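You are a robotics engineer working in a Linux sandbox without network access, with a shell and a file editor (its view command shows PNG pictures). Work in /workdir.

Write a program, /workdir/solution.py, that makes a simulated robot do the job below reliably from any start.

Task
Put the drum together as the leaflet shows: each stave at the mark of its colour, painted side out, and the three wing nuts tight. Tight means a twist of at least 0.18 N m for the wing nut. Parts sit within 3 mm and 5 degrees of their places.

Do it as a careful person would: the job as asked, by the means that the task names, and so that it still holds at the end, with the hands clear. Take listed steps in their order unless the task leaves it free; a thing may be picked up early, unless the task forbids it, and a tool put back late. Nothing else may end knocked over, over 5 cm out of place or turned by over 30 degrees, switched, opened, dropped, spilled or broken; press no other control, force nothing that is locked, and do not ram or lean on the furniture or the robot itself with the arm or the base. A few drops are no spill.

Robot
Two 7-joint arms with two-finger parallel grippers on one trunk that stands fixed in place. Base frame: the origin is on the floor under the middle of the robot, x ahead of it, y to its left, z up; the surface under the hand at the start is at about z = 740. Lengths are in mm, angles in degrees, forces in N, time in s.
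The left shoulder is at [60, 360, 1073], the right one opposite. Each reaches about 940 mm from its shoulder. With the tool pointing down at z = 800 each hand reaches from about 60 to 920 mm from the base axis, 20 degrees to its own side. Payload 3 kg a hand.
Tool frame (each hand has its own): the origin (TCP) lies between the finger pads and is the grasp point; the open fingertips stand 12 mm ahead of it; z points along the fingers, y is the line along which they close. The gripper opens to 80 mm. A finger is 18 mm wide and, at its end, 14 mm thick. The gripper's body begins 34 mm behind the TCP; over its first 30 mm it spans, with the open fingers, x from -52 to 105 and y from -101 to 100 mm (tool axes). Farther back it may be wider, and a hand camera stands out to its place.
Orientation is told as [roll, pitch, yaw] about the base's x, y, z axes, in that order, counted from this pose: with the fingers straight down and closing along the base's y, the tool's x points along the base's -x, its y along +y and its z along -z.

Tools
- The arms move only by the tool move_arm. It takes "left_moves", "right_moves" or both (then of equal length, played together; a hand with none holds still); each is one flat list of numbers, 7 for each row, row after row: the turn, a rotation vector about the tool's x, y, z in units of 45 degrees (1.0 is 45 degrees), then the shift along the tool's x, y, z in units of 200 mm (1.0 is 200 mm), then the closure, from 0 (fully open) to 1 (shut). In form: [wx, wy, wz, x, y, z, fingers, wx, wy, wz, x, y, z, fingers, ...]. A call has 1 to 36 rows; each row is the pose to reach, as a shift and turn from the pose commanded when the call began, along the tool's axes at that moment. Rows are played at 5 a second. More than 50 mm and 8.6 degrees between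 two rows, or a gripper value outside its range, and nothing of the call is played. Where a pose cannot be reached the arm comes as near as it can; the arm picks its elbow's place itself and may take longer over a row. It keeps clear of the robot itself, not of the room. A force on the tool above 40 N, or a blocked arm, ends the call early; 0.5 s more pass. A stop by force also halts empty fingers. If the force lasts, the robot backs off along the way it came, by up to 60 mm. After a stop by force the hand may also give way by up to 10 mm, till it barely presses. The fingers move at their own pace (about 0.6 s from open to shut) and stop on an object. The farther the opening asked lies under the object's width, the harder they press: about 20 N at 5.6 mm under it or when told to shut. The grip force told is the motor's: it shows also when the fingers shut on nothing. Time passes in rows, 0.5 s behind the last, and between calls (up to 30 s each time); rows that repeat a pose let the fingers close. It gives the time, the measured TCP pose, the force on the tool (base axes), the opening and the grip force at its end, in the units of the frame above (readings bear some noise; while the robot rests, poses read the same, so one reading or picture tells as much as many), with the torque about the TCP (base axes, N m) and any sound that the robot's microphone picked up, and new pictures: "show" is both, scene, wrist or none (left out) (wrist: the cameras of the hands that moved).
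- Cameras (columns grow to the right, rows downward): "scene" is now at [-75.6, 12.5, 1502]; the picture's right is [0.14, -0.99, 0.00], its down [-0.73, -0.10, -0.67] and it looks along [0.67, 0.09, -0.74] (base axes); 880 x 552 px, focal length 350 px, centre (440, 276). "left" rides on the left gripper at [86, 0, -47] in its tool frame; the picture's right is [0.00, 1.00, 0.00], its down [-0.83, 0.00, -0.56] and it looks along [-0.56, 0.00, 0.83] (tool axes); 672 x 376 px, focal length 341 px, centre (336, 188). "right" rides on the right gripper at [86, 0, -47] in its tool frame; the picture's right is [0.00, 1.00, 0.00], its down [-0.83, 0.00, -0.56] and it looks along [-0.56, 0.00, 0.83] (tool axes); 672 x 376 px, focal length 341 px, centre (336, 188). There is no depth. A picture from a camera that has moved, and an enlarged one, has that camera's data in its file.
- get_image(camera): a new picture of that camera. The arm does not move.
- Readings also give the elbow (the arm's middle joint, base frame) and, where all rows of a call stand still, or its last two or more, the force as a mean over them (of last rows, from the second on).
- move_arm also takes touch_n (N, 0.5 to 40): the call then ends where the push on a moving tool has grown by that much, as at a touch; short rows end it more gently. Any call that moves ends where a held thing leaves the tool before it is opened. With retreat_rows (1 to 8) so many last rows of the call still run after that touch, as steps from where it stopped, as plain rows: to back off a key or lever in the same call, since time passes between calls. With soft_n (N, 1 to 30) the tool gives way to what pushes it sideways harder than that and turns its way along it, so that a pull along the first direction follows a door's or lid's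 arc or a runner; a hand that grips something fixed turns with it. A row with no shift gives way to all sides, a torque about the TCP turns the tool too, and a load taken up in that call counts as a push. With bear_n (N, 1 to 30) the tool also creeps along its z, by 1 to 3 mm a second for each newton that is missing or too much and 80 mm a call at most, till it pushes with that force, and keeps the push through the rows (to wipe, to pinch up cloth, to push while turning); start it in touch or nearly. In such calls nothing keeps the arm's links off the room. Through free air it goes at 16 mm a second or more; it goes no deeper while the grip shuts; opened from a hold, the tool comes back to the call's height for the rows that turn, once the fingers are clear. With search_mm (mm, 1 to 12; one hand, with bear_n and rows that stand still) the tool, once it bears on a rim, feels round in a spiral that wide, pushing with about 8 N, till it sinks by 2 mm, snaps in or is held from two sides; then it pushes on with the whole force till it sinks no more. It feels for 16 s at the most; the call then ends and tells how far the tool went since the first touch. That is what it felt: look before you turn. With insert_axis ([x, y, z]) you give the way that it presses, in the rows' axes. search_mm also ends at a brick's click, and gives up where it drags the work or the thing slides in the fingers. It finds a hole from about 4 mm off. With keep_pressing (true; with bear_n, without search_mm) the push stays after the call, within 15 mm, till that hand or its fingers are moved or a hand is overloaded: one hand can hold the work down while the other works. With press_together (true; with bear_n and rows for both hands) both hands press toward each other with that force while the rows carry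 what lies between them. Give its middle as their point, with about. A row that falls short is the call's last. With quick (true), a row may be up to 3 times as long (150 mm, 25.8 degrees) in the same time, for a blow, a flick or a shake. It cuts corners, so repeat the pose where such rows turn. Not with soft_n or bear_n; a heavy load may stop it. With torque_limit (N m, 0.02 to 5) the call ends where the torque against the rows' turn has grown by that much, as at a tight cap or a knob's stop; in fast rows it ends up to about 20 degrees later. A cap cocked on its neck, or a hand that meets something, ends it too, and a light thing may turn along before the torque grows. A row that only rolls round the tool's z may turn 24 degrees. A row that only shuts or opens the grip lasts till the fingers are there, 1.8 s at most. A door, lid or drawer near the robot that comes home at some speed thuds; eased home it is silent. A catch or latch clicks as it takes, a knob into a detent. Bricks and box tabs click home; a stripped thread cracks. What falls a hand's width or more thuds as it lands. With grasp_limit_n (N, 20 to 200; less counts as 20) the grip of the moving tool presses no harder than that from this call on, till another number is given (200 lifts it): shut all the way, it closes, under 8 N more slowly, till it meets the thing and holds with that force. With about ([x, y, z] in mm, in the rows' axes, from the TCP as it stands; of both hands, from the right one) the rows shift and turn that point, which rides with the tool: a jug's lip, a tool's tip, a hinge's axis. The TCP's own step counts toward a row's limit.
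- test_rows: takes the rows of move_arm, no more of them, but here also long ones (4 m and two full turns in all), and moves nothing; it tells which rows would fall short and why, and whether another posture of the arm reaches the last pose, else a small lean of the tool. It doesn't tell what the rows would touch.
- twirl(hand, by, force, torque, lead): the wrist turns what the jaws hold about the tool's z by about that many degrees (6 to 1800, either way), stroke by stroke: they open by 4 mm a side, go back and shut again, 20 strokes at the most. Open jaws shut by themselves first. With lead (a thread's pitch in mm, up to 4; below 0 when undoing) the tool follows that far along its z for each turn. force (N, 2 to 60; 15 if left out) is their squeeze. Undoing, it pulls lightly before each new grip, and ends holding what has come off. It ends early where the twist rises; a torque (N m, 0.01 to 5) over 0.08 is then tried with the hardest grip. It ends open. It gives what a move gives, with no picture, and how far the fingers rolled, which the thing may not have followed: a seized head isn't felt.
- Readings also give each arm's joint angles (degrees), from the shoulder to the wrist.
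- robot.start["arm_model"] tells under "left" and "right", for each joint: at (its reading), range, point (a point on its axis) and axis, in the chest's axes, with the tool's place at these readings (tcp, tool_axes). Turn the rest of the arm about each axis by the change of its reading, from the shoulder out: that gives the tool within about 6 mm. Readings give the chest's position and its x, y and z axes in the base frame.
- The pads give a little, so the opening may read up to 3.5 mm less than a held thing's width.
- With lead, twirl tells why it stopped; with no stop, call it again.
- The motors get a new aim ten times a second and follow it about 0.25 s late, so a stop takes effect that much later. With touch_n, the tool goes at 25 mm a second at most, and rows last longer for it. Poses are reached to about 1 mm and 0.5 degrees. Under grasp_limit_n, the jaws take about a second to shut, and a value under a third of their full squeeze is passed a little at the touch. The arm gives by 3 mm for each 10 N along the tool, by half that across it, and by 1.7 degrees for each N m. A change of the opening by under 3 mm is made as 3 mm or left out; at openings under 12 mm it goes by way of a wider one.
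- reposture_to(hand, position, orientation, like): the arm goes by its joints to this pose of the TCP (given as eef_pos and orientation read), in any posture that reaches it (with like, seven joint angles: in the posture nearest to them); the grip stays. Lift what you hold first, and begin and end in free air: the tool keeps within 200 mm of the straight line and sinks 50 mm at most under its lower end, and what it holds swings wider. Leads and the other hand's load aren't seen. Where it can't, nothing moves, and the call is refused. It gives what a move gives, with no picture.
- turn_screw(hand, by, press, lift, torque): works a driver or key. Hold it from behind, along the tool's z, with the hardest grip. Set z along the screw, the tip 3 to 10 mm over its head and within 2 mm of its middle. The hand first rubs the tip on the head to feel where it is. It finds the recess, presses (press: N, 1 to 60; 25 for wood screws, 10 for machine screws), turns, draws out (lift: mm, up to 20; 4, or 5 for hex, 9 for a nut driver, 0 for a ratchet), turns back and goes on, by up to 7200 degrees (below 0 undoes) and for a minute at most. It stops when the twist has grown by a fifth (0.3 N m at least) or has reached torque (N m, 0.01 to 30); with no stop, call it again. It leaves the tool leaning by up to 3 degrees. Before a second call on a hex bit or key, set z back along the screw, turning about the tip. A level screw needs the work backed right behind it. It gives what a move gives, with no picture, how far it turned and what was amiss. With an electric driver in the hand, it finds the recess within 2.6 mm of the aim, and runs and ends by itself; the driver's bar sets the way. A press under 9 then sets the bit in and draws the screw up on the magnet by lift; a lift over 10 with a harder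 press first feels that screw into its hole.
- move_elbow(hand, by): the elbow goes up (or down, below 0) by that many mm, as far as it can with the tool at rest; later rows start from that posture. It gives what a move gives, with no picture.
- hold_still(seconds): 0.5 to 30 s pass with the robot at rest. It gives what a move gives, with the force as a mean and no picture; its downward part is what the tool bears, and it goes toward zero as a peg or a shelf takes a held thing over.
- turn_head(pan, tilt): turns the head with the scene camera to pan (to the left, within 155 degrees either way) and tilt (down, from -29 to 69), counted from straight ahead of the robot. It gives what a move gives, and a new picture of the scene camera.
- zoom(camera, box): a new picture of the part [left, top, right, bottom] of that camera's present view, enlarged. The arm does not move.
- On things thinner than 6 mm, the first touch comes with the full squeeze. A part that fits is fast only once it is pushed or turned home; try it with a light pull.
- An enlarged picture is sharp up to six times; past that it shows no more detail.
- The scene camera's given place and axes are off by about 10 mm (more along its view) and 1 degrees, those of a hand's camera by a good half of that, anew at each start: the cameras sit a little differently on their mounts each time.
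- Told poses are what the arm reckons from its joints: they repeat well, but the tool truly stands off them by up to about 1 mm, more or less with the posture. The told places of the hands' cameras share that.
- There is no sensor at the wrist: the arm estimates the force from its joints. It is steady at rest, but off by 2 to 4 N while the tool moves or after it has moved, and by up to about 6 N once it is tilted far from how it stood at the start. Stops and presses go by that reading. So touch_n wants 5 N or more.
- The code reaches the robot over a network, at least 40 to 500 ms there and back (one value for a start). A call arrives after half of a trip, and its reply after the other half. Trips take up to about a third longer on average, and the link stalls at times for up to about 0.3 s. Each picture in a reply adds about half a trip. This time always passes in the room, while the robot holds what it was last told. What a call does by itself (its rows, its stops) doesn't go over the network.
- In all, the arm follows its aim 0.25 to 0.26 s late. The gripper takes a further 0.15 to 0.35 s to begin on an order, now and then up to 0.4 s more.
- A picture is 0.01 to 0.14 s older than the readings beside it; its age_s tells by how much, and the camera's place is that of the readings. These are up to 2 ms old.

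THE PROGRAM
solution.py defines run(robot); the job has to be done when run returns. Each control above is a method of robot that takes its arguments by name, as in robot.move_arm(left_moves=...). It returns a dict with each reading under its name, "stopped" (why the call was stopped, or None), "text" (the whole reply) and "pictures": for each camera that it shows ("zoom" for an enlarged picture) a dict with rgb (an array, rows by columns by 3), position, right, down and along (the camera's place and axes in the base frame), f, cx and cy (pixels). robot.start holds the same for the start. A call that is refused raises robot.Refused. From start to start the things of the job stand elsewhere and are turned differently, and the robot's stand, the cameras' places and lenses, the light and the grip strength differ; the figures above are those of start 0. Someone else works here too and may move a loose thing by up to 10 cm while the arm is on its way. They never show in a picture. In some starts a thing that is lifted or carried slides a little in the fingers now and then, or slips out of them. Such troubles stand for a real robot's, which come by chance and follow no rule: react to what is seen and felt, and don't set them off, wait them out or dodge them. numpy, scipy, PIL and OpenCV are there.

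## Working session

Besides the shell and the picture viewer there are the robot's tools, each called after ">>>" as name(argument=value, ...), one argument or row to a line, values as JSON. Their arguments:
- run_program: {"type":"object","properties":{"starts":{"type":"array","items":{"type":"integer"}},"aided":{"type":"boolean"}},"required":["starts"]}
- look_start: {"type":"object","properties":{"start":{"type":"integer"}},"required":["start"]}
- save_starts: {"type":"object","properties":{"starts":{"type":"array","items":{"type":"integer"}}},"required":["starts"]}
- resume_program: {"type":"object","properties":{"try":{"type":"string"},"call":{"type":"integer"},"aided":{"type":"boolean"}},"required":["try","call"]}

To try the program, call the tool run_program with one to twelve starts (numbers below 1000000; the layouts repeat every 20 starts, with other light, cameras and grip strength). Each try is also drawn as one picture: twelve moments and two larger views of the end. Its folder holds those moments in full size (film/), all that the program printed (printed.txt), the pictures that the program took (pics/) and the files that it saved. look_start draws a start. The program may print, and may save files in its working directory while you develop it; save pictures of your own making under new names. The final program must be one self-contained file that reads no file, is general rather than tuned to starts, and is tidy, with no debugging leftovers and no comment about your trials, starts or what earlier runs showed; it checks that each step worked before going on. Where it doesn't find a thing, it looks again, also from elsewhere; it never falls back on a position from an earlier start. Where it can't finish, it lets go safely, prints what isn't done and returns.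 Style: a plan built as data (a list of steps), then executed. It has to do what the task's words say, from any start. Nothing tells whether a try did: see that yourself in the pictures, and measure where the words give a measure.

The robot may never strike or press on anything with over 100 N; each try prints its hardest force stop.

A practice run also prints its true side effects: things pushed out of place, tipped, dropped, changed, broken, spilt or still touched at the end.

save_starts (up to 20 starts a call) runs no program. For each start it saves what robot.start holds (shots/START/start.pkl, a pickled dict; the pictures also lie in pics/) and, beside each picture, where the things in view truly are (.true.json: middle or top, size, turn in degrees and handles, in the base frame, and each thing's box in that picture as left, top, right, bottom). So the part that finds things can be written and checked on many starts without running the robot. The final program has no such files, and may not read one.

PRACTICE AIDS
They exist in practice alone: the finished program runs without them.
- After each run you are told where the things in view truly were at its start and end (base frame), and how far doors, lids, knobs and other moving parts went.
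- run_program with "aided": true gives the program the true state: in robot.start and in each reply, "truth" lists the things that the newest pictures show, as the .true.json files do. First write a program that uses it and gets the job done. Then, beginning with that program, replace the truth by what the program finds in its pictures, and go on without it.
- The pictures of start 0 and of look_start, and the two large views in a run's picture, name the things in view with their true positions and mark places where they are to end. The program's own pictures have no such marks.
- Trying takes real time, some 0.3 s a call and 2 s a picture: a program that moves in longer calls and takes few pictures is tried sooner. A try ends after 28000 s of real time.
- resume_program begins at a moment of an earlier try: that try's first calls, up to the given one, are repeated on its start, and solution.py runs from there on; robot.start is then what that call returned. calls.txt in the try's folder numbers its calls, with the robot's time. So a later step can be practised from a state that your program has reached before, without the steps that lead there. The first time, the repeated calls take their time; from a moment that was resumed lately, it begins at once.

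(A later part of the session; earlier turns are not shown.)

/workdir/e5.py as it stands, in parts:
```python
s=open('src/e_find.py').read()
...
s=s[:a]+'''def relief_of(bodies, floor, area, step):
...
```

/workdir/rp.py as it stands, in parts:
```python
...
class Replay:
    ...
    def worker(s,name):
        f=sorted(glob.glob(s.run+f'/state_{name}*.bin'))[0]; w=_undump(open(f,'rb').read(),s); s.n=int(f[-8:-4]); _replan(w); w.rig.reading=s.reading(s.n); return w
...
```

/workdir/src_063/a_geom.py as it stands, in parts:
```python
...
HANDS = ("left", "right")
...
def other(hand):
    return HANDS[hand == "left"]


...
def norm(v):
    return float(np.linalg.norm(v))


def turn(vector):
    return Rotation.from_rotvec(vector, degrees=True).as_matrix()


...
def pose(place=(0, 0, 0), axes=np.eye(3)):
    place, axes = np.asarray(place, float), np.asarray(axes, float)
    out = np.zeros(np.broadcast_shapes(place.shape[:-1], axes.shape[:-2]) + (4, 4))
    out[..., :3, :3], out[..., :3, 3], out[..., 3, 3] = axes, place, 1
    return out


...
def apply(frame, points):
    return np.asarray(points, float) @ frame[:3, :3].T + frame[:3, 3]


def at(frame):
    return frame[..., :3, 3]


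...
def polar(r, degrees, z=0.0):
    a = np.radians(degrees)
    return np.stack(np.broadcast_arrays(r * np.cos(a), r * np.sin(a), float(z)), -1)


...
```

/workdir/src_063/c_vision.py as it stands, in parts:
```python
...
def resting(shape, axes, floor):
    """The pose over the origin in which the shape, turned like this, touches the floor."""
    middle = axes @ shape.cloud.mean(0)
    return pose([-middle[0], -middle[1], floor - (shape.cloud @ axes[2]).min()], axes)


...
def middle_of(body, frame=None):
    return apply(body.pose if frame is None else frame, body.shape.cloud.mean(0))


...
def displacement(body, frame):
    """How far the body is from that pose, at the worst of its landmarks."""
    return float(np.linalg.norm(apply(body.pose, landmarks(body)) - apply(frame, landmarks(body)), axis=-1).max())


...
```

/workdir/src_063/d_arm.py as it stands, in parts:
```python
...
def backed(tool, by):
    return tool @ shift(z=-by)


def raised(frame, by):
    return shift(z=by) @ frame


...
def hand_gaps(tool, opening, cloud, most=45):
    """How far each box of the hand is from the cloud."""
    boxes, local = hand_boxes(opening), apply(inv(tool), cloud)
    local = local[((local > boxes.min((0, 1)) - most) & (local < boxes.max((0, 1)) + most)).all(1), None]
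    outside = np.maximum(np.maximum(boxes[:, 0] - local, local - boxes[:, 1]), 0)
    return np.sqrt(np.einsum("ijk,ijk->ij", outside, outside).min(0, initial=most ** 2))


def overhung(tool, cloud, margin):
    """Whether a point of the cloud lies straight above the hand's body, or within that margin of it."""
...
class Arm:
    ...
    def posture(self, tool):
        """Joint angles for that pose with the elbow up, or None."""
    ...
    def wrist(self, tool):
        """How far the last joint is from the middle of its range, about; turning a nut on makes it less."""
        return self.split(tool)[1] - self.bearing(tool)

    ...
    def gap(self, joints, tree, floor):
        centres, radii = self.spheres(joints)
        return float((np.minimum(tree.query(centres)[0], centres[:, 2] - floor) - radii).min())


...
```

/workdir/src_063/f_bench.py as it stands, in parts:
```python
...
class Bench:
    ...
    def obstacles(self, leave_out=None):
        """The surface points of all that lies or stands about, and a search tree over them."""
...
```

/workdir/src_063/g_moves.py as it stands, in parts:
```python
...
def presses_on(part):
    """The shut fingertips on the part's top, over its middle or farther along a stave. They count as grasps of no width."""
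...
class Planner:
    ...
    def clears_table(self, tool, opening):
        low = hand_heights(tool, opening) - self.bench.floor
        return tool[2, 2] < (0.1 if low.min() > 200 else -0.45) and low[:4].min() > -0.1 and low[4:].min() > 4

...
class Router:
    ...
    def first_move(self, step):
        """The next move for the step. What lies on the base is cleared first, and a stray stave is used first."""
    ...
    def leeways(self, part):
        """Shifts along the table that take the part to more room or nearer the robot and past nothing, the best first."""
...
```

View /workdir/v/a.png

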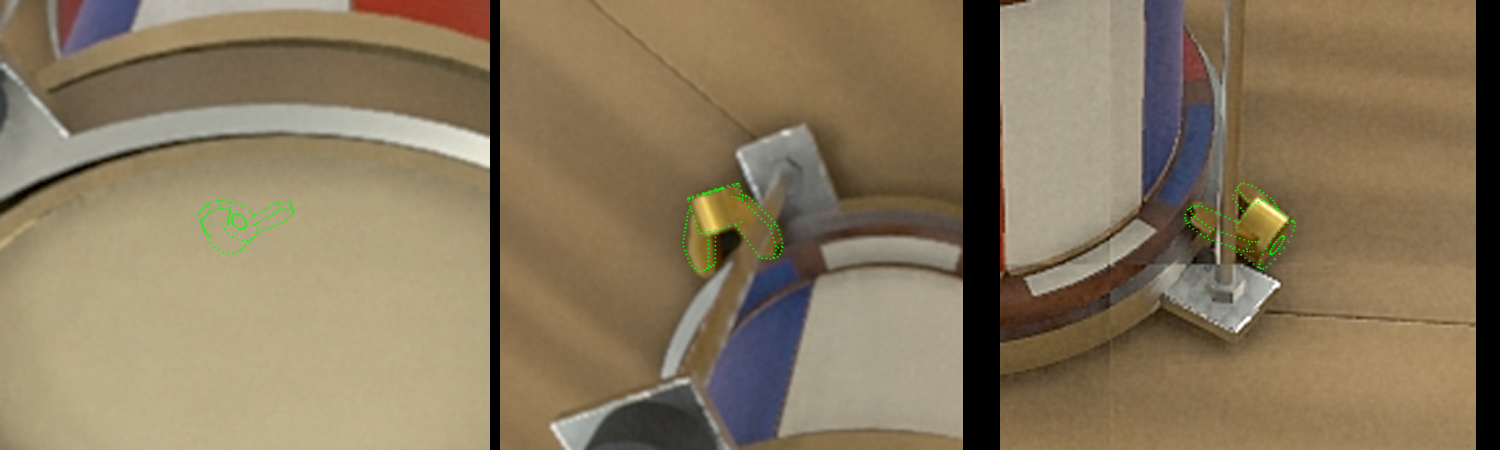

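```bash
cd /workdir && cat > t81.py <<'E'
from rp import *
import time
R=Replay(sys.argv[1]); w=R.worker(sys.argv[2]); N=int(sys.argv[3])
nut=[p for p in w.bench.parts if not p.placed][0]
step=[s for s in w.plan if not s.done][0]
def outcome():
    t=time.time()
    try:
        m=w.router.first_move(step); r='seat' if m.seats else 'stage' if m.grasp.width else 'drag %.0f'%displacement(nut,m.goal) 
    except Trouble: r='NONE'
    return r+' (%.0fs)'%(time.time()-t)
print('actual',outcome())
rng=np.random.default_rng(1); tree=w.bench.obstacles(nut)[1]; c=at(w.bench.base.pose)
for i in range(N):
    b=rng.uniform(-180,180); h=rng.uniform(-180,180); up=rng.random()<0.2
    axes=turn(h*Z)@(np.eye(3) if up else turn((90+29*(nut.kind=='nut'))*Y))
    r0=resting(nut.shape,axes,w.bench.floor)
    for r in np.arange(150,80,-1.):
        p=pose((c+polar(r,b))*[1,1,0])@r0
        if tree.query(apply(p,nut.shape.cloud))[0].min()<3: break
    nut.pose=p
    print(round(b),'up' if up else 'ly',round(r),outcome(),end=' | ',flush=True)
E
timeout 560 python t81.py 063_start158 17_0780 24; grep -n "def resting" -A8 src/*.py | cut -c1-170; grep -n "def level_under" -A14 src/f_bench.py | cut -c1-170
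```

```text
!! TROUBLE the nut cannot be taken where it is
actual NONE (2s)
!! TROUBLE the nut cannot be taken where it is
4 up 121 NONE (2s) |   first_move nut [524. 149. 753.  69. 103. -41.] 1.36 right grasp [ -24.    1.   -4.  -48. -139.   52.] ('stage', [459.0, 220.0, 753.0, 69.0, 103.0, -41.0])  (4.5s)
162 ly 110 drag 96 (4s) | !! TROUBLE the nut cannot be taken where it is
118 ly 132 NONE (2s) | !! TROUBLE the nut cannot be taken where it is
-170 ly 108 NONE (2s) | !! TROUBLE the nut cannot be taken where it is
-61 ly 103 NONE (2s) | !! TROUBLE the nut cannot be taken where it is
-17 ly 110 NONE (1s) | !! TROUBLE the nut cannot be taken where it is
-107 ly 114 NONE (2s) | !! TROUBLE the nut cannot be taken where it is
-79 ly 105 NONE (2s) | !! TROUBLE the nut cannot be taken where it is
166 ly 107 NONE (2s) | !! TROUBLE the nut cannot be taken where it is
-80 ly 100 NONE (2s) | !! TROUBLE the nut cannot be taken where it is
6 ly 131 NONE (1s) | !! TROUBLE the nut cannot be taken where it is
100 ly 102 NONE (2s) | !! TROUBLE the nut cannot be taken where it is
-166 ly 100 NONE (3s) | !! TROUBLE the nut cannot be taken where it is
-158 ly 106 NONE (3s) |   first_move nut [722. 175. 753.  87.  92. -51.] 2.55 left grasp [ -24.   -1.   -4.   57. -132.  -62.] ('stage', [721.0, 199.0, 753.0, 87.0, 92.0, -51.0])  (3.5s)
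33 ly 110 drag 24 (4s) | !! TROUBLE the nut cannot be taken where it is
3 ly 125 NONE (1s) |   first_move nut [ 553.  -10.  753. -112.   71.   66.] 1.6 right grasp [ -24.   -1.   -4.   50. -138.  -54.] ('stage', [487.0, -4.0, 753.0, -112.0, 71.0, 66.0])  (2.3s)
-127 ly 136 drag 66 (2s) | !! TROUBLE the nut cannot be taken where it is
103 ly 113 NONE (2s) | !! TROUBLE the nut cannot be taken where it is
-111 ly 125 NONE (2s) | !! TROUBLE the nut cannot be taken where it is
130 ly 124 NONE (2s) | !! TROUBLE the nut cannot be taken where it is
-81 ly 108 NONE (2s) | !! TROUBLE the nut cannot be taken where it is
79 ly 150 NONE (4s) | !! TROUBLE the nut cannot be taken where it is
-103 ly 112 NONE (2s) | !! TROUBLE the nut cannot be taken where it is
167 ly 104 NONE (3s) | src/c_vision.py:301:def resting(shape, axes, floor):
src/c_vision.py-302-    """The pose over the origin in which the shape, turned like this, touches the floor."""
src/c_vision.py-303-    middle = axes @ shape.cloud.mean(0)
src/c_vision.py-304-    return pose([-middle[0], -middle[1], floor - (shape.cloud @ axes[2]).min()], axes)
src/c_vision.py-305-
src/c_vision.py-306-
src/c_vision.py-307-def spread_out(rests, places, yaws):
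src/c_vision.py-308-    """Each of the poses in rests, turned about the upright by each yaw and moved to each place."""
src/c_vision.py-309-    turned = (spin(Z, np.asarray(yaws, float))[:, None] @ np.reshape(rests, (1, -1, 4, 4))).reshape(-1, 4, 4)
376:    def level_under(self, part):
377-        lowest = apply(part.pose, part.shape.cloud)[:, 2].min()
378-        return self.floor if lowest < self.floor + 3 else lowest
379-
380-    def taken(self, part, frame):
381-        """Whether another part of that kind is known to be there."""
382-        reach, back = np.maximum(0.45 * np.ptp(part.shape.cloud, axis=0), 9), inv(pose(middle_of(part, frame), frame[:3, :3]))
383-        return any((abs(apply(back, middle_of(p))) < reach).all() for p in self.bodies if p is not part and p.kind == part.kind)
384-
385-    def seated(self, views, part):
386-        """Whether the part shows in its seat."""
387-        quality, frame = self.spot(views, part, 4.8)
388-        off = inv(part.pose) @ frame
389-        good = quality > 0.8 * SHOWS[part.kind] and norm(at(off)) < 3.5 and angle(off[:3, 2], Z) < 6
390-        if good and part.kind == "nut":
```

```bash
cd /workdir && sed -n 1,14p src/d_arm.py; sed -n 54,313p src/d_arm.py
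```

```text
# ---------------------------------------------------------------- arms

CAMERA = pose([86, 0, -47], np.column_stack([Y, [-0.827, 0, -0.562], [-0.562, 0, 0.827]]))
HAND_BOXES = np.array([[[-20, -102, -70], [20, 102, -34]], [[-32, -102, -110], [32, 102, -70]],
                       [[-52, -16, -84], [0, 16, -46]], [[70, -14, -90], [108, 14, -48]],
                       [[0, -20, -125], [95, 20, -72]], [[-46, -46, -190], [46, 46, -110]]], float)
HAND = sum((box(*corners.T).unseen() for corners in HAND_BOXES), Shape())


class Dropped(Trouble):
    """The held part has left the fingers."""


def downward(yaw):
class Arm:
    """One arm's kinematics, as far as they are needed to judge reach and room."""

    def __init__(self, hand, start):
        model = start["arm_model"][hand]
        chest = pose(start["chest position"], np.transpose(start["chest axes"]))
        self.side = 1 if hand == "left" else -1
        self.zero, self.limits = np.array(model["at"], float), np.array(model["range"], float).T
        self.points, self.axes = apply(chest, model["point"]), unit(np.array(model["axis"]) @ chest[:3, :3].T)
        self.tool = chest @ pose(model["tcp"], Rotation.from_matrix(np.transpose(model["tool_axes"])).as_matrix())
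        elbow, wrist, last = self.points[[3, 5, 6]]
        inward, back = -self.side * self.axes[5] * np.sign(self.axes[5, 1]), unit(elbow - wrist)
        self.balls = [(4, wrist + 75 * inward, 56), (4, wrist + 70 * inward + 70 * back, 50),
                      (4, wrist + 45 * inward + 140 * back, 50), (4, wrist + 220 * back, 62),
                      (4, wrist + 300 * back, 65), (3, elbow, 85), (5, wrist, 58),
                      (5, (wrist + last) / 2, 55), (5, backed(self.tool, 215)[:3, 3], 55)]

    def links(self, joints):
        turns = turn(self.axes * (joints - self.zero)[:, None])
        moves = pose(self.points - np.einsum("kij,kj->ki", turns, self.points), turns)
        return np.array(list(itertools.accumulate(moves, np.matmul)))

    def solve(self, tool, joints, rounds=8):
        """Joint angles near the given ones that bring the tool there, or None."""
        joints = np.array(joints, float)
        for _ in range(rounds):
            links = self.links(joints)
            now = links[-1] @ self.tool
            error = np.r_[at(tool) - at(now), 4 * turn_of(tool @ inv(now))]
            if norm(error) < 0.5:
                return joints
            axes = np.einsum("kij,kj->ki", links[:, :3, :3], self.axes)
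            points = np.einsum("kij,kj->ki", links[:, :3, :3], self.points) + at(links)
            slope = np.hstack([np.cross(axes, at(now) - points) * np.pi / 180, 4 * axes]).T
            step = slope.T @ np.linalg.solve(slope @ slope.T + 0.02 * np.eye(6), error)
            joints = np.clip(joints + step * min(1, 25 / abs(step).max()), self.limits[0] + 4, self.limits[1] - 4)
        return None

    def posture(self, tool):
        """Joint angles for that pose with the elbow up, or None."""
        joints = self.zero.copy()
        for frame in self.between(self.tool, tool, 120, 30):
            joints[2] *= 0.5
            joints = self.solve(frame, joints, 14)
            if joints is None:
                break
        return joints

    def bearing(self, tool):
        return heading(at(backed(tool, 207)) - self.points[0]) - 45 * self.side

    def split(self, tool):
        """The tool's lean as a rotation vector, and its yaw counted within the last joint's range."""
        lean = swing(-Z, tool[:3, 2])
        middle = self.bearing(tool)
        return lean, middle + wrap(heading((turn(-lean) @ tool[:3, :3] @ FINGERS_DOWN)[:, 0]) - middle)

    def wrist(self, tool):
        """How far the last joint is from the middle of its range, about; turning a nut on makes it less."""
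        return self.split(tool)[1] - self.bearing(tool)

    @staticmethod
    def overbent(joints):
        """Whether the wrist is bent past straight, from where it may come back the wrong way round."""
        return joints[5] * np.cos(np.radians(joints[4])) < 1

    def stretch(self, tool):
        """How far the wrist is from the shoulder."""
        way = at(backed(tool, 207)) - self.points[0]
        along = way @ tool[:3, 2]
        return float(np.hypot(along, norm(way - along * tool[:3, 2]) - 88))

    def between(self, start, end, step, turn_step):
        """Poses from just after start up to end."""
        (lean0, yaw0), (lean1, yaw1) = self.split(start), self.split(end)
        if norm(turn_of(inv(start) @ end)) < 30:
            yaw1 = yaw0 + wrap(yaw1 - yaw0)
        turned = np.hypot(norm(lean1 - lean0), yaw1 - yaw0) * (1 + max(norm(lean0), norm(lean1)) / 240)
        n = int(np.ceil(max(norm(at(end) - at(start)) / step, turned / turn_step, 0.01)))
        return [pose(at(start) + t * (at(end) - at(start)), turn(lean0 + t * (lean1 - lean0)) @ downward(yaw0 + t * (yaw1 - yaw0)))
                for t in np.arange(1, n + 1) / n]

    def spheres(self, joints):
        links = self.links(joints)
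        return np.array([apply(links[k], p) for k, p, _ in self.balls]), np.array([r for _, _, r in self.balls])

    def outline(self, joints):
        """The arm as a shape that hides things."""
        centres, radii = self.spheres(joints)
        ways = unit([w for w in itertools.product((-1, 0, 1), repeat=3) if any(w)])
        return Shape(solids=[np.column_stack([ways, -ways @ c - r]) for c, r in zip(centres, radii)],
                     cloud=centres[:, None] + 1.2 * radii[:, None, None] * ways)

    def gap(self, joints, tree, floor):
        centres, radii = self.spheres(joints)
        return float((np.minimum(tree.query(centres)[0], centres[:, 2] - floor) - radii).min())


class Rig:
    """The robot: its readings, its moves and its pictures."""

    def __init__(self, robot):
        self.robot, self.reading = robot, robot.start
        self.arms = {hand: Arm(hand, robot.start) for hand in HANDS}
        self.mounts = {camera: Mount() for camera in HANDS + ("scene",)}
        self.closure = dict.fromkeys(HANDS, 0.0)
        self.held, self.grip = dict.fromkeys(HANDS), dict.fromkeys(HANDS, 0.0)
        self.wide = robot.start["pictures"]["scene"]

    def tool(self, hand):
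        axes = Rotation.from_euler("xyz", self.reading[hand + "_orientation"], degrees=True).as_matrix()
        return pose(self.reading[hand + "_eef_pos"], axes @ FINGERS_DOWN)

    def opening(self, hand):
        return float(self.reading[hand + "_gripper_width"])

    def force(self, hand):
        return np.array(self.reading[hand + "_contact_force"], float)

    def moment(self, hand):
        return np.array(self.reading[hand + "_moment"], float)

    def joints(self, hand):
        return np.array(self.reading[hand + "_joint angles"], float)

    def where(self, body):
        return self.tool(body.hand) @ body.pose if body.hand else body.pose

    def ask(self, control, **arguments):
        try:
            reply = getattr(self.robot, control)(**arguments)
        except self.robot.Refused as refusal:
            raise Trouble(f"{control} was refused: {refusal}") from None
        if "left_eef_pos" in reply:
            self.reading = reply
        return reply

    def play(self, hand, path, opening=None, **options):
        """Plays the poses as rows. Tells whether all of them were reached."""
        if opening is not None:
            self.closure[hand] = float(np.clip(1 - opening / 80, 0, 1))
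        aim = self.tool(hand)
        while path:
            count = 1
            while count < min(36, len(path)) and norm(turn_of(inv(aim) @ path[count])) < 160:
                count += 1
            steps = [inv(aim) @ frame for frame in path[:count]]
            rows = [float(v) for s in steps for v in (*turn_of(s) / 45, *at(s) / 200, self.closure[hand])]
            reply = self.ask("move_arm", **{hand + "_moves": rows}, **options)
            self.feel_grip(hand, reply["stopped"] or "")
            if reply["stopped"] or "out of reach" in reply["text"]:
                return False
            aim, path = path[count - 1], path[count:]
        return True

    def roll(self, hand, by, each, **options):
        """Turns the tool about its z, following a thread where it turns forward. Returns the turn and whether it was stopped."""
        start = self.tool(hand)
        angles = np.linspace(0, by, int(np.ceil(abs(by) / each)) + 1)[1:37]
        rows = [float(v) for a in angles for v in (0, 0, a / 45, 0, 0, PITCH * max(a, 0) / 360 / 200, self.closure[hand])]
        stopped = self.ask("move_arm", **{hand + "_moves": rows}, **options)["stopped"]
        self.feel_grip(hand, stopped or "")
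        return by / 2 + wrap(heading((inv(start) @ self.tool(hand))[:, 0]) - by / 2), bool(stopped)

    def feel_grip(self, hand, stopped):
        part = self.held[hand]
        if part and ("left the tool" in stopped or self.opening(hand) < 0.6 * self.grip[hand]):
            self.release(hand).known = False
            raise Dropped(f"the {part.name} slipped from the fingers")

    def take(self, hand, part):
        part.pose, part.hand = inv(self.tool(hand)) @ self.where(part), hand
        self.held[hand], self.grip[hand] = part, self.opening(hand)

    def release(self, hand):
        part = self.held[hand]
        part.pose, part.hand, self.held[hand] = self.where(part), None, None
        return part

    def path(self, hand, stops, step=35.0, turn_step=8.0):
        out = [self.tool(hand)]
        for stop in stops:
            out += self.arms[hand].between(out[-1], stop, step, turn_step)
        return out[1:]

    def move(self, hand, *stops, step=35.0, opening=None, **options):
        """Goes through the poses by straight lines, and has to arrive."""
        path = self.path(hand, stops, step)
        if not self.play(hand, path + path[-1:], opening, **options):
            raise Trouble(f"the {hand} arm fell short: {self.reading['stopped'] or 'out of reach'}")

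    def feel_way(self, hand, goal, step=2.0, touch=7.0):
        """Goes slowly toward the pose till something is touched. Returns the way that is left."""
        self.play(hand, self.path(hand, [goal], step, 3), touch_n=touch)
        return norm(at(goal) - at(self.tool(hand)))

    def set_fingers(self, hand, opening):
        self.play(hand, [self.tool(hand)] * 2, opening)
        return self.opening(hand)

    def settle(self, hand, goal, points, within=0.3, back=Z):
        """Comes up to the pose, again if need be, till the points (in the tool's frame) stand right across the way."""
        for _ in range(4):
            self.move(hand, pose(7 * back) @ goal, goal, step=7)
            miss = apply(self.tool(hand), points) - apply(goal, points)
            if np.linalg.norm(np.cross(miss, back), axis=-1).max() < within:
                break

    def view(self, picture, camera):
        fingers = [Body("fingers", fingers_shape(self.opening(hand)), np.eye(4), hand) for hand in HANDS]
        others = [hand for hand in HANDS if hand != camera]
        arms = [Body("hand", HAND, np.eye(4), hand) for hand in others]
        arms += [Body("arm", self.arms[hand].outline(self.joints(hand)), np.eye(4)) for hand in others]
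        return View(picture, self.mounts[camera], {hand: self.tool(hand) for hand in HANDS}, fingers, arms)

    def look(self, hand):
        return self.view(self.ask("get_image", camera=hand)["pictures"][hand], hand)

    def look_wide(self):
        self.wide = self.ask("get_image", camera="scene")["pictures"]["scene"]
        return self.view(self.wide, "scene")

    def swivel(self, hand):
        """How far the elbow has wandered round from its usual place."""
        return abs(self.joints(hand)[2])

    def unwind(self, hand):
        """Lifts the hand as far as it goes, and brings the arm by its joints to its usual posture, high up."""
        arm, start = self.arms[hand], self.tool(hand)
        self.play(hand, self.path(hand, [raised(start, max(1100 - start[2, 3], 0))], 20))
        way = (at(start) - arm.points[0]) * [1, 1, 0]
        goal = pose(arm.points[0] * [1, 1, 0] + unit(way) * np.clip(norm(way), 420, 600) + 1130 * Z, downward(heading(way)))
        self.ask("reposture_to", hand=hand, position=at(goal).tolist(), orientation=[0.0, 0.0, heading(way)],
                 like=arm.posture(goal).tolist())

    def turn_head(self, pan, tilt):
        self.ask("turn_head", pan=float(pan), tilt=float(tilt))

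    def enlarged(self, corner, size, camera="scene"):
        bounds = [float(v) for v in (*corner, *(corner + size))]
        return self.ask("zoom", camera=camera, box=bounds)["pictures"]["zoom"]

    def look_at(self, points, camera="scene"):
        """An enlarged picture that shows the points."""
        whole = self.look(camera) if camera in HANDS else View(self.wide, self.mounts[camera])
        pixels = whole.project(points)
        size = whole.size * np.clip(((np.ptp(pixels, axis=0) + 12) / whole.size).max(), 1 / 6, 1)
        corner = np.clip((pixels.min(0) + pixels.max(0) - size) / 2, 0, whole.size - size)
        return self.view(self.enlarged(corner, size, camera), camera)

    def look_over(self, points, factor=4):
        """The same, put together from several pictures that are each enlarged by the factor."""
        whole = View(self.wide, self.mounts["scene"])
        pixels, size = np.clip(whole.project(points), 0, whole.size), whole.size // factor
        counts = np.ceil(np.ptp(pixels, axis=0) / size).astype(int)
        corner = np.clip(np.round((pixels.min(0) + pixels.max(0) - counts * size) / 2), 0, whole.size - counts * size)
        tiles = [[self.enlarged(corner + size * [i, j], size) for i in range(counts[0])] for j in range(counts[1])]
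        return self.view(dict(tiles[0][0], rgb=np.vstack([np.hstack([t["rgb"] for t in row]) for row in tiles])), "scene")
```

```bash
cd /workdir && cat > t82.py <<'E'
from rp import *
import time
from collections import Counter
R=Replay(sys.argv[1]); w=R.worker(sys.argv[2]); N=int(sys.argv[3])
nut=[p for p in w.bench.parts if not p.placed][0]
pl,ro=w.planner,w.router
cloud,tree=w.bench.obstacles(nut)
print([(b.kind,np.round(middle_of(b)).tolist()) for b in w.bench.bodies if b.kind in('base','rack','leaflet')], len(cloud))
def why(hand,tool,opening,part):
    arm,floor=w.rig.arms[hand],w.bench.floor
    twist,stretch=abs(arm.wrist(tool)),max(arm.stretch(tool),arm.stretch(raised(tool,40)))
    if not pl.clears_table(tool,opening): return 'table'
    gaps=hand_gaps(tool,opening,cloud)
    if gaps[:4].min()<0.7: return 'fingers'
    if gaps[4:].min()<4: return 'body'
    if hand_gaps(backed(tool,38),opening,cloud,3).min()<2: return 'backed'
    if twist>152: return 'twist'
    if stretch>706: return 'stretch'
    if norm((at(backed(tool,207))-w.rig.arms[other(hand)].points[0])[:2])<310: return 'shoulder'
    j=arm.posture(tool)
    if j is None: return 'ik'
    if arm.gap(j,tree,floor)<8: return 'arm'
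    if overhung(tool,cloud,3): return 'overhung'
    if overhung(backed(tool,38),cloud,3): return 'overhung2'
    return 'ok'
rng=np.random.default_rng(1); c=at(w.bench.base.pose)
for i in range(N):
    b=rng.uniform(-180,180); h=rng.uniform(-180,180); up=rng.random()<0.2
    axes=turn(h*Z)@(np.eye(3) if up else turn((90+29*(nut.kind=='nut'))*Y))
    r0=resting(nut.shape,axes,w.bench.floor)
    for r in np.arange(150,80,-1.):
        p=pose((c+polar(r,b))*[1,1,0])@r0
        if tree.query(apply(p,nut.shape.cloud))[0].min()<3: break
    nut.pose=p
    C=Counter(why(h,nut.pose@x.tool,x.opening,nut) for x in presses_on(nut) for h in HANDS)
    print(round(b),'up' if up else 'ly',round(r),{k:v for k,v in C.items() if k not in('table','fingers')},len(ro.leeways(nut)))
E
timeout 560 python t82.py 063_start158 17_0780 16; grep -n "def obstacles" -A16 src/f_bench.py | cut -c1-170
```

```text
[('base', [631.0, 106.0, 772.0]), ('rack', [699.0, 348.0, 752.0]), ('leaflet', [934.0, 28.0, 870.0]), ('leaflet', [951.0, 626.0, 869.0])] 10197
4 up 121 {'body': 140} 40
162 ly 110 {'body': 268, 'overhung': 4, 'ik': 5, 'ok': 1} 32
118 ly 132 {'overhung': 12, 'twist': 6, 'body': 230, 'stretch': 4, 'arm': 2, 'ik': 2} 36
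-170 ly 108 {'body': 264, 'overhung': 4, 'ik': 6} 36
-61 ly 103 {'body': 238, 'twist': 2, 'overhung': 3, 'stretch': 3} 41
-17 ly 110 {'body': 238, 'twist': 2, 'stretch': 8} 36
-107 ly 114 {'body': 146, 'twist': 5, 'overhung': 7} 32
-79 ly 105 {'body': 254, 'twist': 3, 'overhung': 4, 'stretch': 1} 37
166 ly 107 {'body': 262, 'overhung': 5, 'ik': 5} 36
-80 ly 100 {'body': 200, 'twist': 3, 'overhung': 4, 'stretch': 1} 39
6 ly 131 {'body': 246, 'twist': 2, 'stretch': 7, 'arm': 1} 39
100 ly 102 {'arm': 2, 'twist': 2, 'body': 226} 17
-166 ly 100 {'body': 208, 'overhung': 4, 'ik': 6} 36
-158 ly 106 {'body': 264, 'ik': 5, 'overhung': 3} 31
33 ly 110 {'body': 268, 'stretch': 4, 'ok': 1, 'overhung': 2, 'twist': 1} 30
3 ly 125 {'body': 156, 'stretch': 9, 'backed': 2, 'twist': 1} 38
32:    def obstacles(self, leave_out=None):
33-        """The surface points of all that lies or stands about, and a search tree over them."""
34-        bodies = [b for b in self.bodies if b is not leave_out and not b.hand]
35-        key = [b.pose.tobytes() for b in bodies]
36-        if key != self.crowd[0]:
37-            cloud = np.concatenate([apply(b.pose, b.shape.cloud) for b in bodies])
38-            cloud = cloud[np.unique(np.round(cloud / 3), axis=0, return_index=True)[1]]
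39-            self.crowd = (key, cloud, cKDTree(cloud))
40-        return self.crowd[1:]
41-
42-    def overview(self):
43-        corners = grid(AREA[:, 0], AREA[:, 1] * [0.9, 0.9], [TABLE])
44-        return self.rig.look_over(np.concatenate([corners, corners[2:] + 120 * Z]))
45-
46-    def calibrate(self, hand, views):
47-        """Works out how the hand's camera sits, from its views of the base and of its own fingers."""
48-        mount, seen = self.rig.mounts[hand], []
```

```bash
cd /workdir && cat p2.py; cat build.py; cat src/f_bench.py
```

```text
rig,bench,planner=w.rig,w.bench,w.planner
nut=min((p for p in bench.parts if p.kind=='nut' and p.known and not p.placed),key=lambda p:norm(at(p.pose)-[546,-214,749]))
hand='right'; planner.call_up(hand)
def press(lean,opening,z,y,low):
    mid=apply(nut.pose,z*Z); wings=heading(nut.pose[:,2])+90
    p=mid*[1,1,0]+(bench.floor+10.25)*Z+polar(y,wings)
    tools=[pose(p,a)@shift(9*np.sign(round(a[2,0],3)),0,-12) for a in closing(polar(1,wings),[lean,-lean])]
    tool=min(tools,key=lambda t:planner.strain(hand,t,opening,nut))
    planner.travel(hand,backed(tool,38),opening)
    rig.move(hand,raised(tool,16))
    left=rig.feel_way(hand,raised(tool,-low),1,5)
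    say('PRESS lean',lean,'face rises along',round(float((tool[:3,0]*np.sign(tool[2,0]))@nut.pose[:3,2]),2),'height',(at(rig.tool(hand))-at(tool)))
    rig.move(hand,raised(rig.tool(hand),6),step=2)
    rig.move(hand,backed(tool,38),opening=54)
def show(n):
    for k in range(n):
        if k: rig.ask('hold_still',seconds=12)
        v=rig.look(hand)
        f=find_small([v],nut,bench.floor,bench.bodies,middle_of(nut)[:2]+[[-30],[30]])
        nut.pose=f[0][1]; say('NUT',round(f[0][0],2),at(nut.pose),'z',nut.pose[:3,2],'y',nut.pose[:3,1])
for lean in 9,20,43,9,29:
    press(lean,23,8,0,3); show(3)
    press(9,0,12,28,6.5); show(1)
raise SystemExit
"""build.py [final] | [stop=N] [state=file] [patch=file]"""
import sys,glob,base64
A=dict(a.split('=',1) if '=' in a else (a,1) for a in sys.argv[1:])
s=''.join(open(f).read() for f in sorted(glob.glob('/workdir/src/*.py')))
if 'final' not in A:
    st=base64.b64encode(open(A['state'],'rb').read()).decode() if 'state' in A else ''
    s+=f"\nFIRST={int(A['state'][-8:-4]) if 'state' in A else 0}\nDROPS={A.get('drops',0)}\nFAIL1={A.get('fail1',0)}\nTIMES={A.get('times',1)}\nDROPMAX={A.get('rows',30)}\nDROPP={A.get('p',1)}\nDROPKIND={A.get('kinds','stave').split(',')}\nSTOP={A.get('stop',99)}\nSTATE={st!r}\nPATCH={open(A['patch']).read() if 'patch' in A else ''!r}\n"+open('/workdir/hooks.py').read()
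open('/workdir/solution.py','w').write(s); compile(s,'solution.py','exec'); print(len(s.split('\n')),'lines')
# ---------------------------------------------------------------- what is on the table

SHOWS = {"base": 0.3, "stave": 0.35, "ring": 0.45, "head": 0.4, "hoop": 0.45, "buffer": 0.55, "nut": 0.34}
UNSURE = {"stave": 0.3, "ring": 0.05, "head": 0.05, "hoop": 0.05, "buffer": 0.08, "nut": 0.08}
WORTH_A_LOOK = {"stave": 0.12, "ring": 0.12, "head": 0.12, "hoop": 0.12, "buffer": 0.18, "nut": 0.12}
MEMBRANE, HANDY = 162.7, np.array([520, 0])


class Bench:
    """Knows where things are, and keeps that up to date."""

    def __init__(self, rig):
        self.rig = rig
        self.forget()

    def forget(self):
        self.floor, self.base = TABLE, Body("base", BASE, shift(z=TABLE))
        self.parts = [Body(kind, shape, shift(z=TABLE)) for kind, shape, count in (
            ("ring", RING, 1), ("hoop", HOOP, 1), ("head", HEAD, 1), ("buffer", BUFFER, 3), ("nut", NUT, 3))
            for _ in range(count)]
        for part in self.parts:
            part.known = False
        self.furniture, self.marks, self.rack, self.bare, self.ghosts = [], [], None, None, []
        self.crowd, self.at_drum = (None, None, None), self.rig.mounts["scene"]
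        for mount in self.rig.mounts.values():
            mount.pose = np.eye(4)

    @property
    def bodies(self):
        return [self.base] + self.furniture + [p for p in self.parts if p.known]

    def obstacles(self, leave_out=None):
        """The surface points of all that lies or stands about, and a search tree over them."""
        bodies = [b for b in self.bodies if b is not leave_out and not b.hand]
        key = [b.pose.tobytes() for b in bodies]
        if key != self.crowd[0]:
            cloud = np.concatenate([apply(b.pose, b.shape.cloud) for b in bodies])
            cloud = cloud[np.unique(np.round(cloud / 3), axis=0, return_index=True)[1]]
            self.crowd = (key, cloud, cKDTree(cloud))
        return self.crowd[1:]

    def overview(self):
        corners = grid(AREA[:, 0], AREA[:, 1] * [0.9, 0.9], [TABLE])
        return self.rig.look_over(np.concatenate([corners, corners[2:] + 120 * Z]))

    def calibrate(self, hand, views):
        """Works out how the hand's camera sits, from its views of the base and of its own fingers."""
        mount, seen = self.rig.mounts[hand], []
        for view in views:
            probe = Body("base", BASE, self.base.pose)
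            if find_base(view, probe) > SHOWS["base"]:
                thirds = round(heading((inv(self.base.pose) @ probe.pose)[:, 0]) / 120)
                seen.append((view, inv(view.pose) @ probe.pose @ spin(Z, -120 * thirds)))
        if len(seen) < 3:
            raise Trouble(f"the {hand} camera does not see the base")
        points = np.concatenate([polar(70, [0, 90, 180, 270], BASE_HEIGHT), polar(ROD_RADIUS, [0, 120, 240], 100)])
        start = seen[0][0].told @ seen[0][1]

        def unpack(x):
            return pose(x[:3], turn(x[3:6])), pose(at(start) + x[6:9], turn((heading(start[:, 0]) + x[9]) * Z))

        def misses(x):
            sits, base = unpack(x)
            gaps = [apply(view.told @ sits @ local, points) - apply(base, points) for view, local in seen]
            return np.r_[np.ravel(gaps), x[:3] / 12, x[3:6], (base[2, 3] - self.floor) * 0.5]

        mount.pose, self.base.pose = unpack(least_squares(misses, np.zeros(10), loss="soft_l1").x)
        pivot = inv(views[0].told) @ views[0].tools[hand]
        fit(views, [], {mount: (pivot, [1.5, 1.5, 1.5, 0.02, 0.02, 0.1])}, reaches=(2, 1, 0.5))
        sharpen([view for view, _ in seen], self.base, [2, 2, 2, 0.02, 0.02, 1], [])
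        self.floor = self.base.pose[2, 3]

    def take_stock(self, wide, view, seen_base):
        """With the base measured by the hands, sets the scene camera right and finds all else. Returns the doubtful sightings."""
        mount, turns = view.mount, round(heading((inv(self.base.pose) @ seen_base)[:, 0]) / 120)
        mount.pose = inv(view.told) @ self.base.pose @ spin(Z, 120 * turns) @ inv(seen_base) @ view.pose
        fit([view], [self.base], {mount: (mount.pose, [10, 10, 20, 1, 1, 1])})
        if norm(at(mount.pose)) > 70 or norm(turn_of(mount.pose)) > 5:
            raise Trouble("the cameras disagree about the base")
        self.marks = [paint_of(view.colour(apply(self.base.pose, polar(75, 20 + 40 * k + span(12, 2), BASE_HEIGHT)), [self.base]))
                      for k in range(9)]
        self.find_rack(view)
        for seen in self.marks, [p.colour for p in self.parts]:
            if any(seen.count(colour) != 3 for colour in COLOURS):
                raise Trouble("the colours of the marks and staves are not clear")
        self.find_leaflets(wide)
        doubtful = self.find_missing([view])
        flat = [p for p in self.parts if p.known and p.kind != "stave"]
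        free = {p: (pose(middle_of(p)), [3, 3, 0.1, 0.1, 0.1, 3]) for p in flat}
        fit([view], [self.base] + flat, {**free, mount: (mount.pose, [3, 3, 3, 0.3, 0.3, 0.3])}, self.bodies)
        self.map_table(view)
        return doubtful

    def find_rack(self, view):
        probe = Body("rack", FULL_RACK, np.eye(4))
        places = lattice(AREA, 7.0)
        for yaws in 90 + span(30, 6), 270 + span(150, 6):
            found = hunt([view], probe, spread_out(shift(z=self.floor), places, yaws), 7, span(4, 1), FLAT, [self.base])
            if found and found[0][0] > 0.55:
                break
        if not found or found[0][0] < 0.4:
            raise Trouble("the rack of staves is not in sight")
        self.rack = Body("rack", RACK, found[0][1])
        self.furniture.append(self.rack)
        staves = [Body("stave", STAVE, slot) for slot in self.rack_slots()]
        self.parts += staves
        for stave in staves:
            stave.colour = stave_paint([view], stave, self.bodies)

    def find_leaflets(self, view):
        probe = Body("leaflet", LEAFLET, np.eye(4))
        frames = spread_out(shift(z=self.floor), grid(np.arange(600, 1100, 9.0), np.arange(-500, 900, 9.0)), span(24, 3))
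        for quality, frame in hunt([view], probe, frames, 9, span(3, 1), [10, 10, 1, 0.3, 0.3, 5], self.bodies, 10):
            if quality > 0.42 and all(norm(at(frame) - at(b.pose)) > 380 for b in self.furniture if b.kind == "leaflet"):
                self.furniture.append(Body("leaflet", LEAFLET, frame))

    def missing(self, kind=None):
        return [p for p in self.parts if not p.known and kind in (None, p.kind)]

    def credible(self, part, quality, frame):
        """Whether a sighting counts. It has to be clearer where a hand has looked in vain."""
        doubt = 0.05 * sum(norm(middle_of(part, frame) - ghost) < 15 for ghost in self.ghosts)
        return quality - doubt > SHOWS[part.kind] and not self.taken(part, frame)

    def sightings(self, views, part, floor, area):
        """Where the views may show such a part. A large one is sought among the edges that nothing known accounts for."""
        known = self.bodies if part.kind not in SMALL and len(views) > 1 else []
        for view in views:
            view.discount(known, known)
        found = FINDERS[part.kind](views, part, floor, self.bodies, np.clip(area, *AREA))
        if found and known and part.kind in WALLED:
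            for view in views:
                view.discount(known, known + [Body(part.kind, part.shape, found[0][1])])
            found[0] = either_way_up(views, part, found[0][1], known)
        for view in views:
            view.discount([], [])
        return found

    def find_missing(self, views, area=AREA):
        """Looks for the parts whose place is not known. Returns what may be one but does not show clearly, the likeliest first."""
        doubtful = []
        for kind in FINDERS:
            for floor, region in self.levels(kind, area):
                for part in self.missing(kind)[:1]:
                    for quality, frame in self.sightings(views, part, floor, region):
                        if self.missing(kind) and self.credible(part, quality - UNSURE[kind], frame):
                            self.identify(views, kind, frame)
                        else:
                            doubtful.append((quality, Body(kind, part.shape, frame)))
        return sorted(doubtful, key=lambda d: SHOWS[d[1].kind] - d[0])

    def confirm(self, views, probe):
        """Settles by these views whether there is a missing part about where the probe is."""
        middle = middle_of(probe)
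        floor = self.level_under(probe) if probe.kind in SMALL else self.floor
        reach = np.ptp(probe.shape.cloud, axis=0).max() / 2 + 25
        for quality, frame in self.sightings(views, probe, floor, middle[:2] + [[-reach], [reach]]):
            if self.credible(probe, quality, frame) and norm(middle_of(probe, frame) - middle) < reach:
                self.identify(views, probe.kind, frame)
                return
        self.ghosts.append(middle)

    def places_to_look(self):
        """The base, and while parts are missing, where they were last and then all over the table."""
        spots = [at(self.base.pose)[:2]]
        yield spots[0]
        for part in self.parts:
            if not part.known and norm(middle_of(part)[:2]) > 200 and all(norm(middle_of(part)[:2] - s) > 90 for s in spots):
                spots.append(middle_of(part)[:2])
                yield spots[-1]
        for spot in sorted(grid([480, 740], [-280, 20, 320]), key=lambda s: norm(s - spots[-1])):
            if self.missing():
                yield spot

    def levels(self, kind, area):
        """The heights on which such a part may lie, each with its area."""
        yield self.floor, area
        if kind in SMALL and any(p.placed for p in self.parts):
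            yield self.floor + MEMBRANE, at(self.base.pose)[:2] + [[-75], [75]]
            yield self.floor + RACK_HEIGHT, at(self.rack.pose)[:2] + [[-120], [120]]

    def identify(self, views, kind, frame):
        """Settles which of the missing parts it is that has been found."""
        paint = stave_paint(views, Body(kind, STAVE, frame), self.bodies) if kind == "stave" else None
        part = max(self.missing(kind), key=lambda p: (p.colour == paint, -displacement(p, frame)))
        part.pose, part.known = frame, True

    def review(self, views, parts):
        """Checks that these parts are where they were last, as far as the views show those places. The first is the sharpest."""
        for part in parts:
            if part.known and sum(len(view.showing(part, self.bodies)) for view in views) > 60:
                quality, frame = self.spot(views[:1], part)
                if quality < SHOWS[part.kind] + 0.1:
                    quality, frame = max((quality, frame), self.spot(views, part), key=lambda f: f[0])
                part.known = self.credible(part, quality + 0.08 * part.placed, frame)
                stays = (part.placed and part.kind == "buffer") or displacement(part, frame) < 3.5
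                if part.placed and part.kind == "nut":
                    part.pose = pose(at(part.pose), level(frame)[:3, :3])
                    part.known = part.known or any(has_colour(view, part, part.pose) for view in views)
                elif part.known and not stays:
                    part.pose = frame

    def review_drum(self, views):
        """Checks the uppermost parts on the base, unless something large may lie on them. Tells whether one has left its seat."""
        if any(p.kind in WALLED and not p.placed and (not p.known or self.on_base(p)) for p in self.parts):
            return False
        seats = {p: Body(p.kind, p.shape, p.pose) for p in self.parts if p.placed and not p.covered}
        self.review(views, [p for p in seats if p.kind != "stave"])
        for stave in (p for p in seats if p.kind == "stave"):
            outer, top = paints_seen(views, stave, [b for b in self.bodies if b is not stave])[:2]
            stave.known = not outer + top or stave.colour in outer + top or support(views, stave, self.bodies) > SHOWS["stave"]
        return any(not p.known or norm(middle_of(p) - middle_of(seat)) > 2 for p, seat in seats.items())

    def map_table(self, view):
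        """Notes how far each spot of the table is from its edge and from things that are not the job's."""
        points, image, seen = chart(view, self.floor, 5.0)
        tints = tint(cv2.GaussianBlur(image, (0, 0), 0.8))
        wood = abs(tints - np.median(tints[paint_map(image) == 3], 0)).max(-1) < 0.17
        covered = view.hidden(points.reshape(-1, 3), self.bodies).reshape(wood.shape)
        free = ndimage.binary_closing(seen & (wood | ndimage.binary_dilation(covered, iterations=2)))
        self.bare = points.reshape(-1, 3), 5 * ndimage.distance_transform_edt(free).ravel()

    def margin(self, point):
        return self.bare[1][np.linalg.norm(self.bare[0][:, :2] - point[:2], axis=1).argmin()]

    def free_spots(self, room, part, count=6):
        """Spots of the bare table with that much room around, the handiest first."""
        points, margin = self.bare
        apart = cKDTree(self.obstacles(part)[0][:, :2]).query(points[:, :2])[0]
        merit = np.minimum(apart, 170) + np.minimum(margin, room + 40) - 0.12 * np.linalg.norm(points[:, :2] - HANDY, axis=1)
        merit[(margin < room) | (apart < room)] = -np.inf
        spots = []
        while len(spots) < count and np.isfinite(merit.max()):
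            spots.append(points[merit.argmax()])
            merit[np.linalg.norm(points - spots[-1], axis=1) < 70] = -np.inf
        return spots

    def drum_outline(self):
        return apply(self.base.pose, np.concatenate([polar(115, span(180, 30), z) for z in (0, ROD_HEIGHT + 10)]))

    def follow_base(self, before):
        for part in self.parts:
            if part.placed:
                part.pose = self.base.pose @ inv(before) @ part.pose

    def blocked(self, scene):
        return len(scene.showing(self.base, self.bodies)) < 200

    def track_base(self, scene, close=None):
        """Finds the base again in a picture of the scene camera, unless an arm is in its way, and more exactly in one from a hand."""
        before, spread = self.base.pose, [2, 2, 0.05, 0.01, 0.01, 1]
        first = close if close and self.blocked(scene) else scene
        self.base.pose = level(raised(before, self.floor - before[2, 3]))
        if sharpen([first], self.base, spread, self.bodies, (1.5, 0.8)) < 0.45:
            self.base.pose = before
            for reach, step in (12, 2), (130, 4):
                offsets = grid(span(reach, step), span(reach, step), 0, 0, 0, span(4 + reach / 5, step))
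                found = self.hunt_drum(first, at(before), offsets, step, 4)
                if found and found[0][0] > SHOWS["base"]:
                    self.base.pose = found[0][1]
                    break
            else:
                raise Trouble("the base is not where it was")
        self.follow_base(before)
        if close:
            before = self.base.pose
            sharpen([close], self.base, [0.7, 0.7, 0.3, 0.05, 0.05, 0.2], self.bodies, (1.5, 1, 0.6))
            self.follow_base(before)
        if close and first is scene:
            scene.mount = self.at_drum = Mount(scene.mount.pose)
            pivot = inv(scene.told) @ pose(middle_of(self.base))
            fit([scene], [self.base], {scene.mount: (pivot, [1, 1, 0.5, 0.05, 0.05, 0.2])}, self.bodies, (1.5, 0.8))

    def rack_slots(self):
        return self.rack.pose @ RACK_SLOTS

    def in_rack(self, part):
        return part.kind == "stave" and part.pose[2, 2] > 0.99 and \
            np.linalg.norm(at(self.rack_slots()) - at(part.pose), axis=1).min() < 9

    def on_base(self, part):
        return np.linalg.norm((apply(part.pose, part.shape.cloud) - at(self.base.pose))[:, :2], axis=1).min() < 75

    def track_rack(self, view):
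        """Follows the rack, with the staves in it, where it has been moved."""
        before = self.rack.pose
        staves = [b for b in self.bodies if self.in_rack(b)]
        others = [b for b in self.bodies if b is not self.rack and b not in staves]
        probe = Body("rack", sum((STAVE.moved(inv(before) @ s.pose) for s in staves), RACK), before)
        frames = varied(before, before, grid(span(120, 4), span(120, 4), 0, 0, 0, span(32, 4)))
        for quality, frame in hunt([view], probe, frames, 4, span(3, 1), FLAT, others, 4, True)[:1]:
            if quality > support([view], probe, others) + 0.1:
                for body in staves + [self.rack]:
                    body.pose = frame @ inv(before) @ body.pose

    def hunt_drum(self, view, pivot, offsets, step, count):
        """Looks for the base with all that is on it, shifted by the offsets and turned about the pivot."""
        back = inv(self.base.pose)
        shapes = [p.shape.unseen() if p.kind == "nut" else p.shape for p in self.parts if p.placed]
        frames = [back @ p.pose for p in self.parts if p.placed]
        drum = Body("drum", sum(map(Shape.moved, shapes, frames), BASE), self.base.pose)
        return hunt([view], drum, varied(drum.pose, pose(pivot), offsets), step, span(2, 0.7),
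                    [2, 2, 0.05, 0.01, 0.01, 1], [b for b in self.bodies if b.hand], count, True)

    def track_drag(self, hand, nut, turned):
        """Follows the drum after the hand has turned that nut by so much. Returns how far the drum has turned along."""
        before, axes = self.base.pose, nut.pose[:3, :3]
        offsets = grid(span(3, 1.5), span(3, 1.5), 0, 0, 0, np.arange(-turned - 4, 4, 0.8))
        scene = self.rig.look_at(self.drum_outline())
        scene.mount = self.at_drum
        found = self.hunt_drum(self.rig.look(hand) if self.blocked(scene) else scene, at(nut.pose), offsets, 1.5, 2)
        if not found or found[0][0] < SHOWS["base"]:
            raise Trouble("the drum is not where it was")
        self.base.pose = found[0][1]
        self.follow_base(before)
        nut.pose = pose(at(nut.pose), axes)
        return -heading((inv(before) @ self.base.pose)[:, 0])

    def refine_held(self, views, part):
        fit(views, [part], {part: (np.eye(4), [0.7, 0.5, 0.3, 1.5, 1.5, 1.5])}, self.bodies, (2, 1, 0.6))

    def track_held(self, views, part):
        """Measures how the part sits in the fingers. A slide along them shows only in the edges that run across."""
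        pivot, before, others = np.eye(4), part.pose, [b for b in self.bodies if b is not part]
        ends = Body(part.kind, part.shape.only(abs(part.shape.edges[:, 1] @ before[2, :3]) < 0.7), before, part.hand)

        def rated(benefit=0.0):
            ends.pose = part.pose
            return min(support(views, part, others), support(views, ends, others) + 0.2) + benefit, part.pose

        for view in views:
            view.discount([b for b in others if b is self.base or b.placed], self.bodies)
        frames = varied(before, pivot, grid(span(8, 1), 0, np.arange(-2, 15), 0, span(14, 0.7), 0))
        values = sum(scores(view, body, frames, 0.8, view.showing(body, others)) for view in views for body in (part, ends))
        self.refine_held(views, part)
        found = [rated(0.09)]
        for part.pose in peaks(frames, values, 3, 3, part.shape.cloud[[0, -1]]):
            fit(views, [part], {part: (pivot, [1.5, 0.5, 1.5, 1.5, 1.5, 1.5])}, others, (2, 1, 0.6))
            found.append(rated())
        quality, part.pose = max(found, key=lambda f: f[0])
        return quality

    def spot(self, views, part, reach=7.2):
        """Finds a part again that lies or stands about where it did. Returns how well it shows, and its pose."""
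        turns = [0] if part.kind in ROUND else span(48 if part.kind == "nut" else 6, 3)
        tilt = 2 if part.kind in ("stave", "nut") else 0.5
        offsets = grid(span(reach, 1.2), span(reach, 1.2), 0, 0, 0, turns)
        frames = varied(part.pose, pose(middle_of(part)), offsets)
        spread = [2, 2, 0.4, tilt, tilt, min(max(turns), 3)]
        found = hunt(views, part, frames, 1.2, np.unique(np.clip(turns, -2, 2)), spread, self.bodies, 3, part.kind != "nut")
        quality, frame = (found + [(0, part.pose)])[0]
        if part.kind in WALLED:
            still = Body(part.kind, part.shape, part.pose, part.hand)
            there = sharpen(views, still, spread, [b for b in self.bodies if b is not part], (1.5, 0.8))
            quality, frame = (there, still.pose) if there > quality - 0.06 else (quality, frame)
        if part.kind == "stave" and not part.placed:
            outer, top = paints_seen(views, Body("stave", STAVE, frame), [b for b in self.bodies if b is not part])[:2]
            if outer + top and part.colour not in outer + top:
                return 0, part.pose
        return quality, frame

    def relocate(self, view, part):
        """Finds a loose part in a hand's picture, where it was or nearby."""
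        middle = middle_of(part)
        found = [self.spot([view], part)]
        if part.kind != "stave" and found[0][0] < 0.68:
            nearby = FINDERS[part.kind]([view], part, self.level_under(part), self.bodies, middle[:2] + [[-130], [130]])
            found += [f for f in nearby if f[0] > found[0][0] + 0.08 and not self.taken(part, f[1])]
        quality, frame = max(found, key=lambda f: f[0])
        if quality < SHOWS[part.kind]:
            part.known = False
            self.ghosts.append(middle)
            raise Trouble(f"the {part.name} is not where it was")
        part.pose = level(frame) if angle(frame[:3, 2], Z) < 3 and part.kind != "stave" else frame

    def level_under(self, part):
        lowest = apply(part.pose, part.shape.cloud)[:, 2].min()
        return self.floor if lowest < self.floor + 3 else lowest

    def taken(self, part, frame):
        """Whether another part of that kind is known to be there."""
        reach, back = np.maximum(0.45 * np.ptp(part.shape.cloud, axis=0), 9), inv(pose(middle_of(part, frame), frame[:3, :3]))
        return any((abs(apply(back, middle_of(p))) < reach).all() for p in self.bodies if p is not part and p.kind == part.kind)

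    def seated(self, views, part):
        """Whether the part shows in its seat."""
        quality, frame = self.spot(views, part, 4.8)
        off = inv(part.pose) @ frame
        good = quality > 0.8 * SHOWS[part.kind] and norm(at(off)) < 3.5 and angle(off[:3, 2], Z) < 6
        if good and part.kind == "nut":
            part.pose = pose(at(part.pose), level(frame)[:3, :3])
        return good
```

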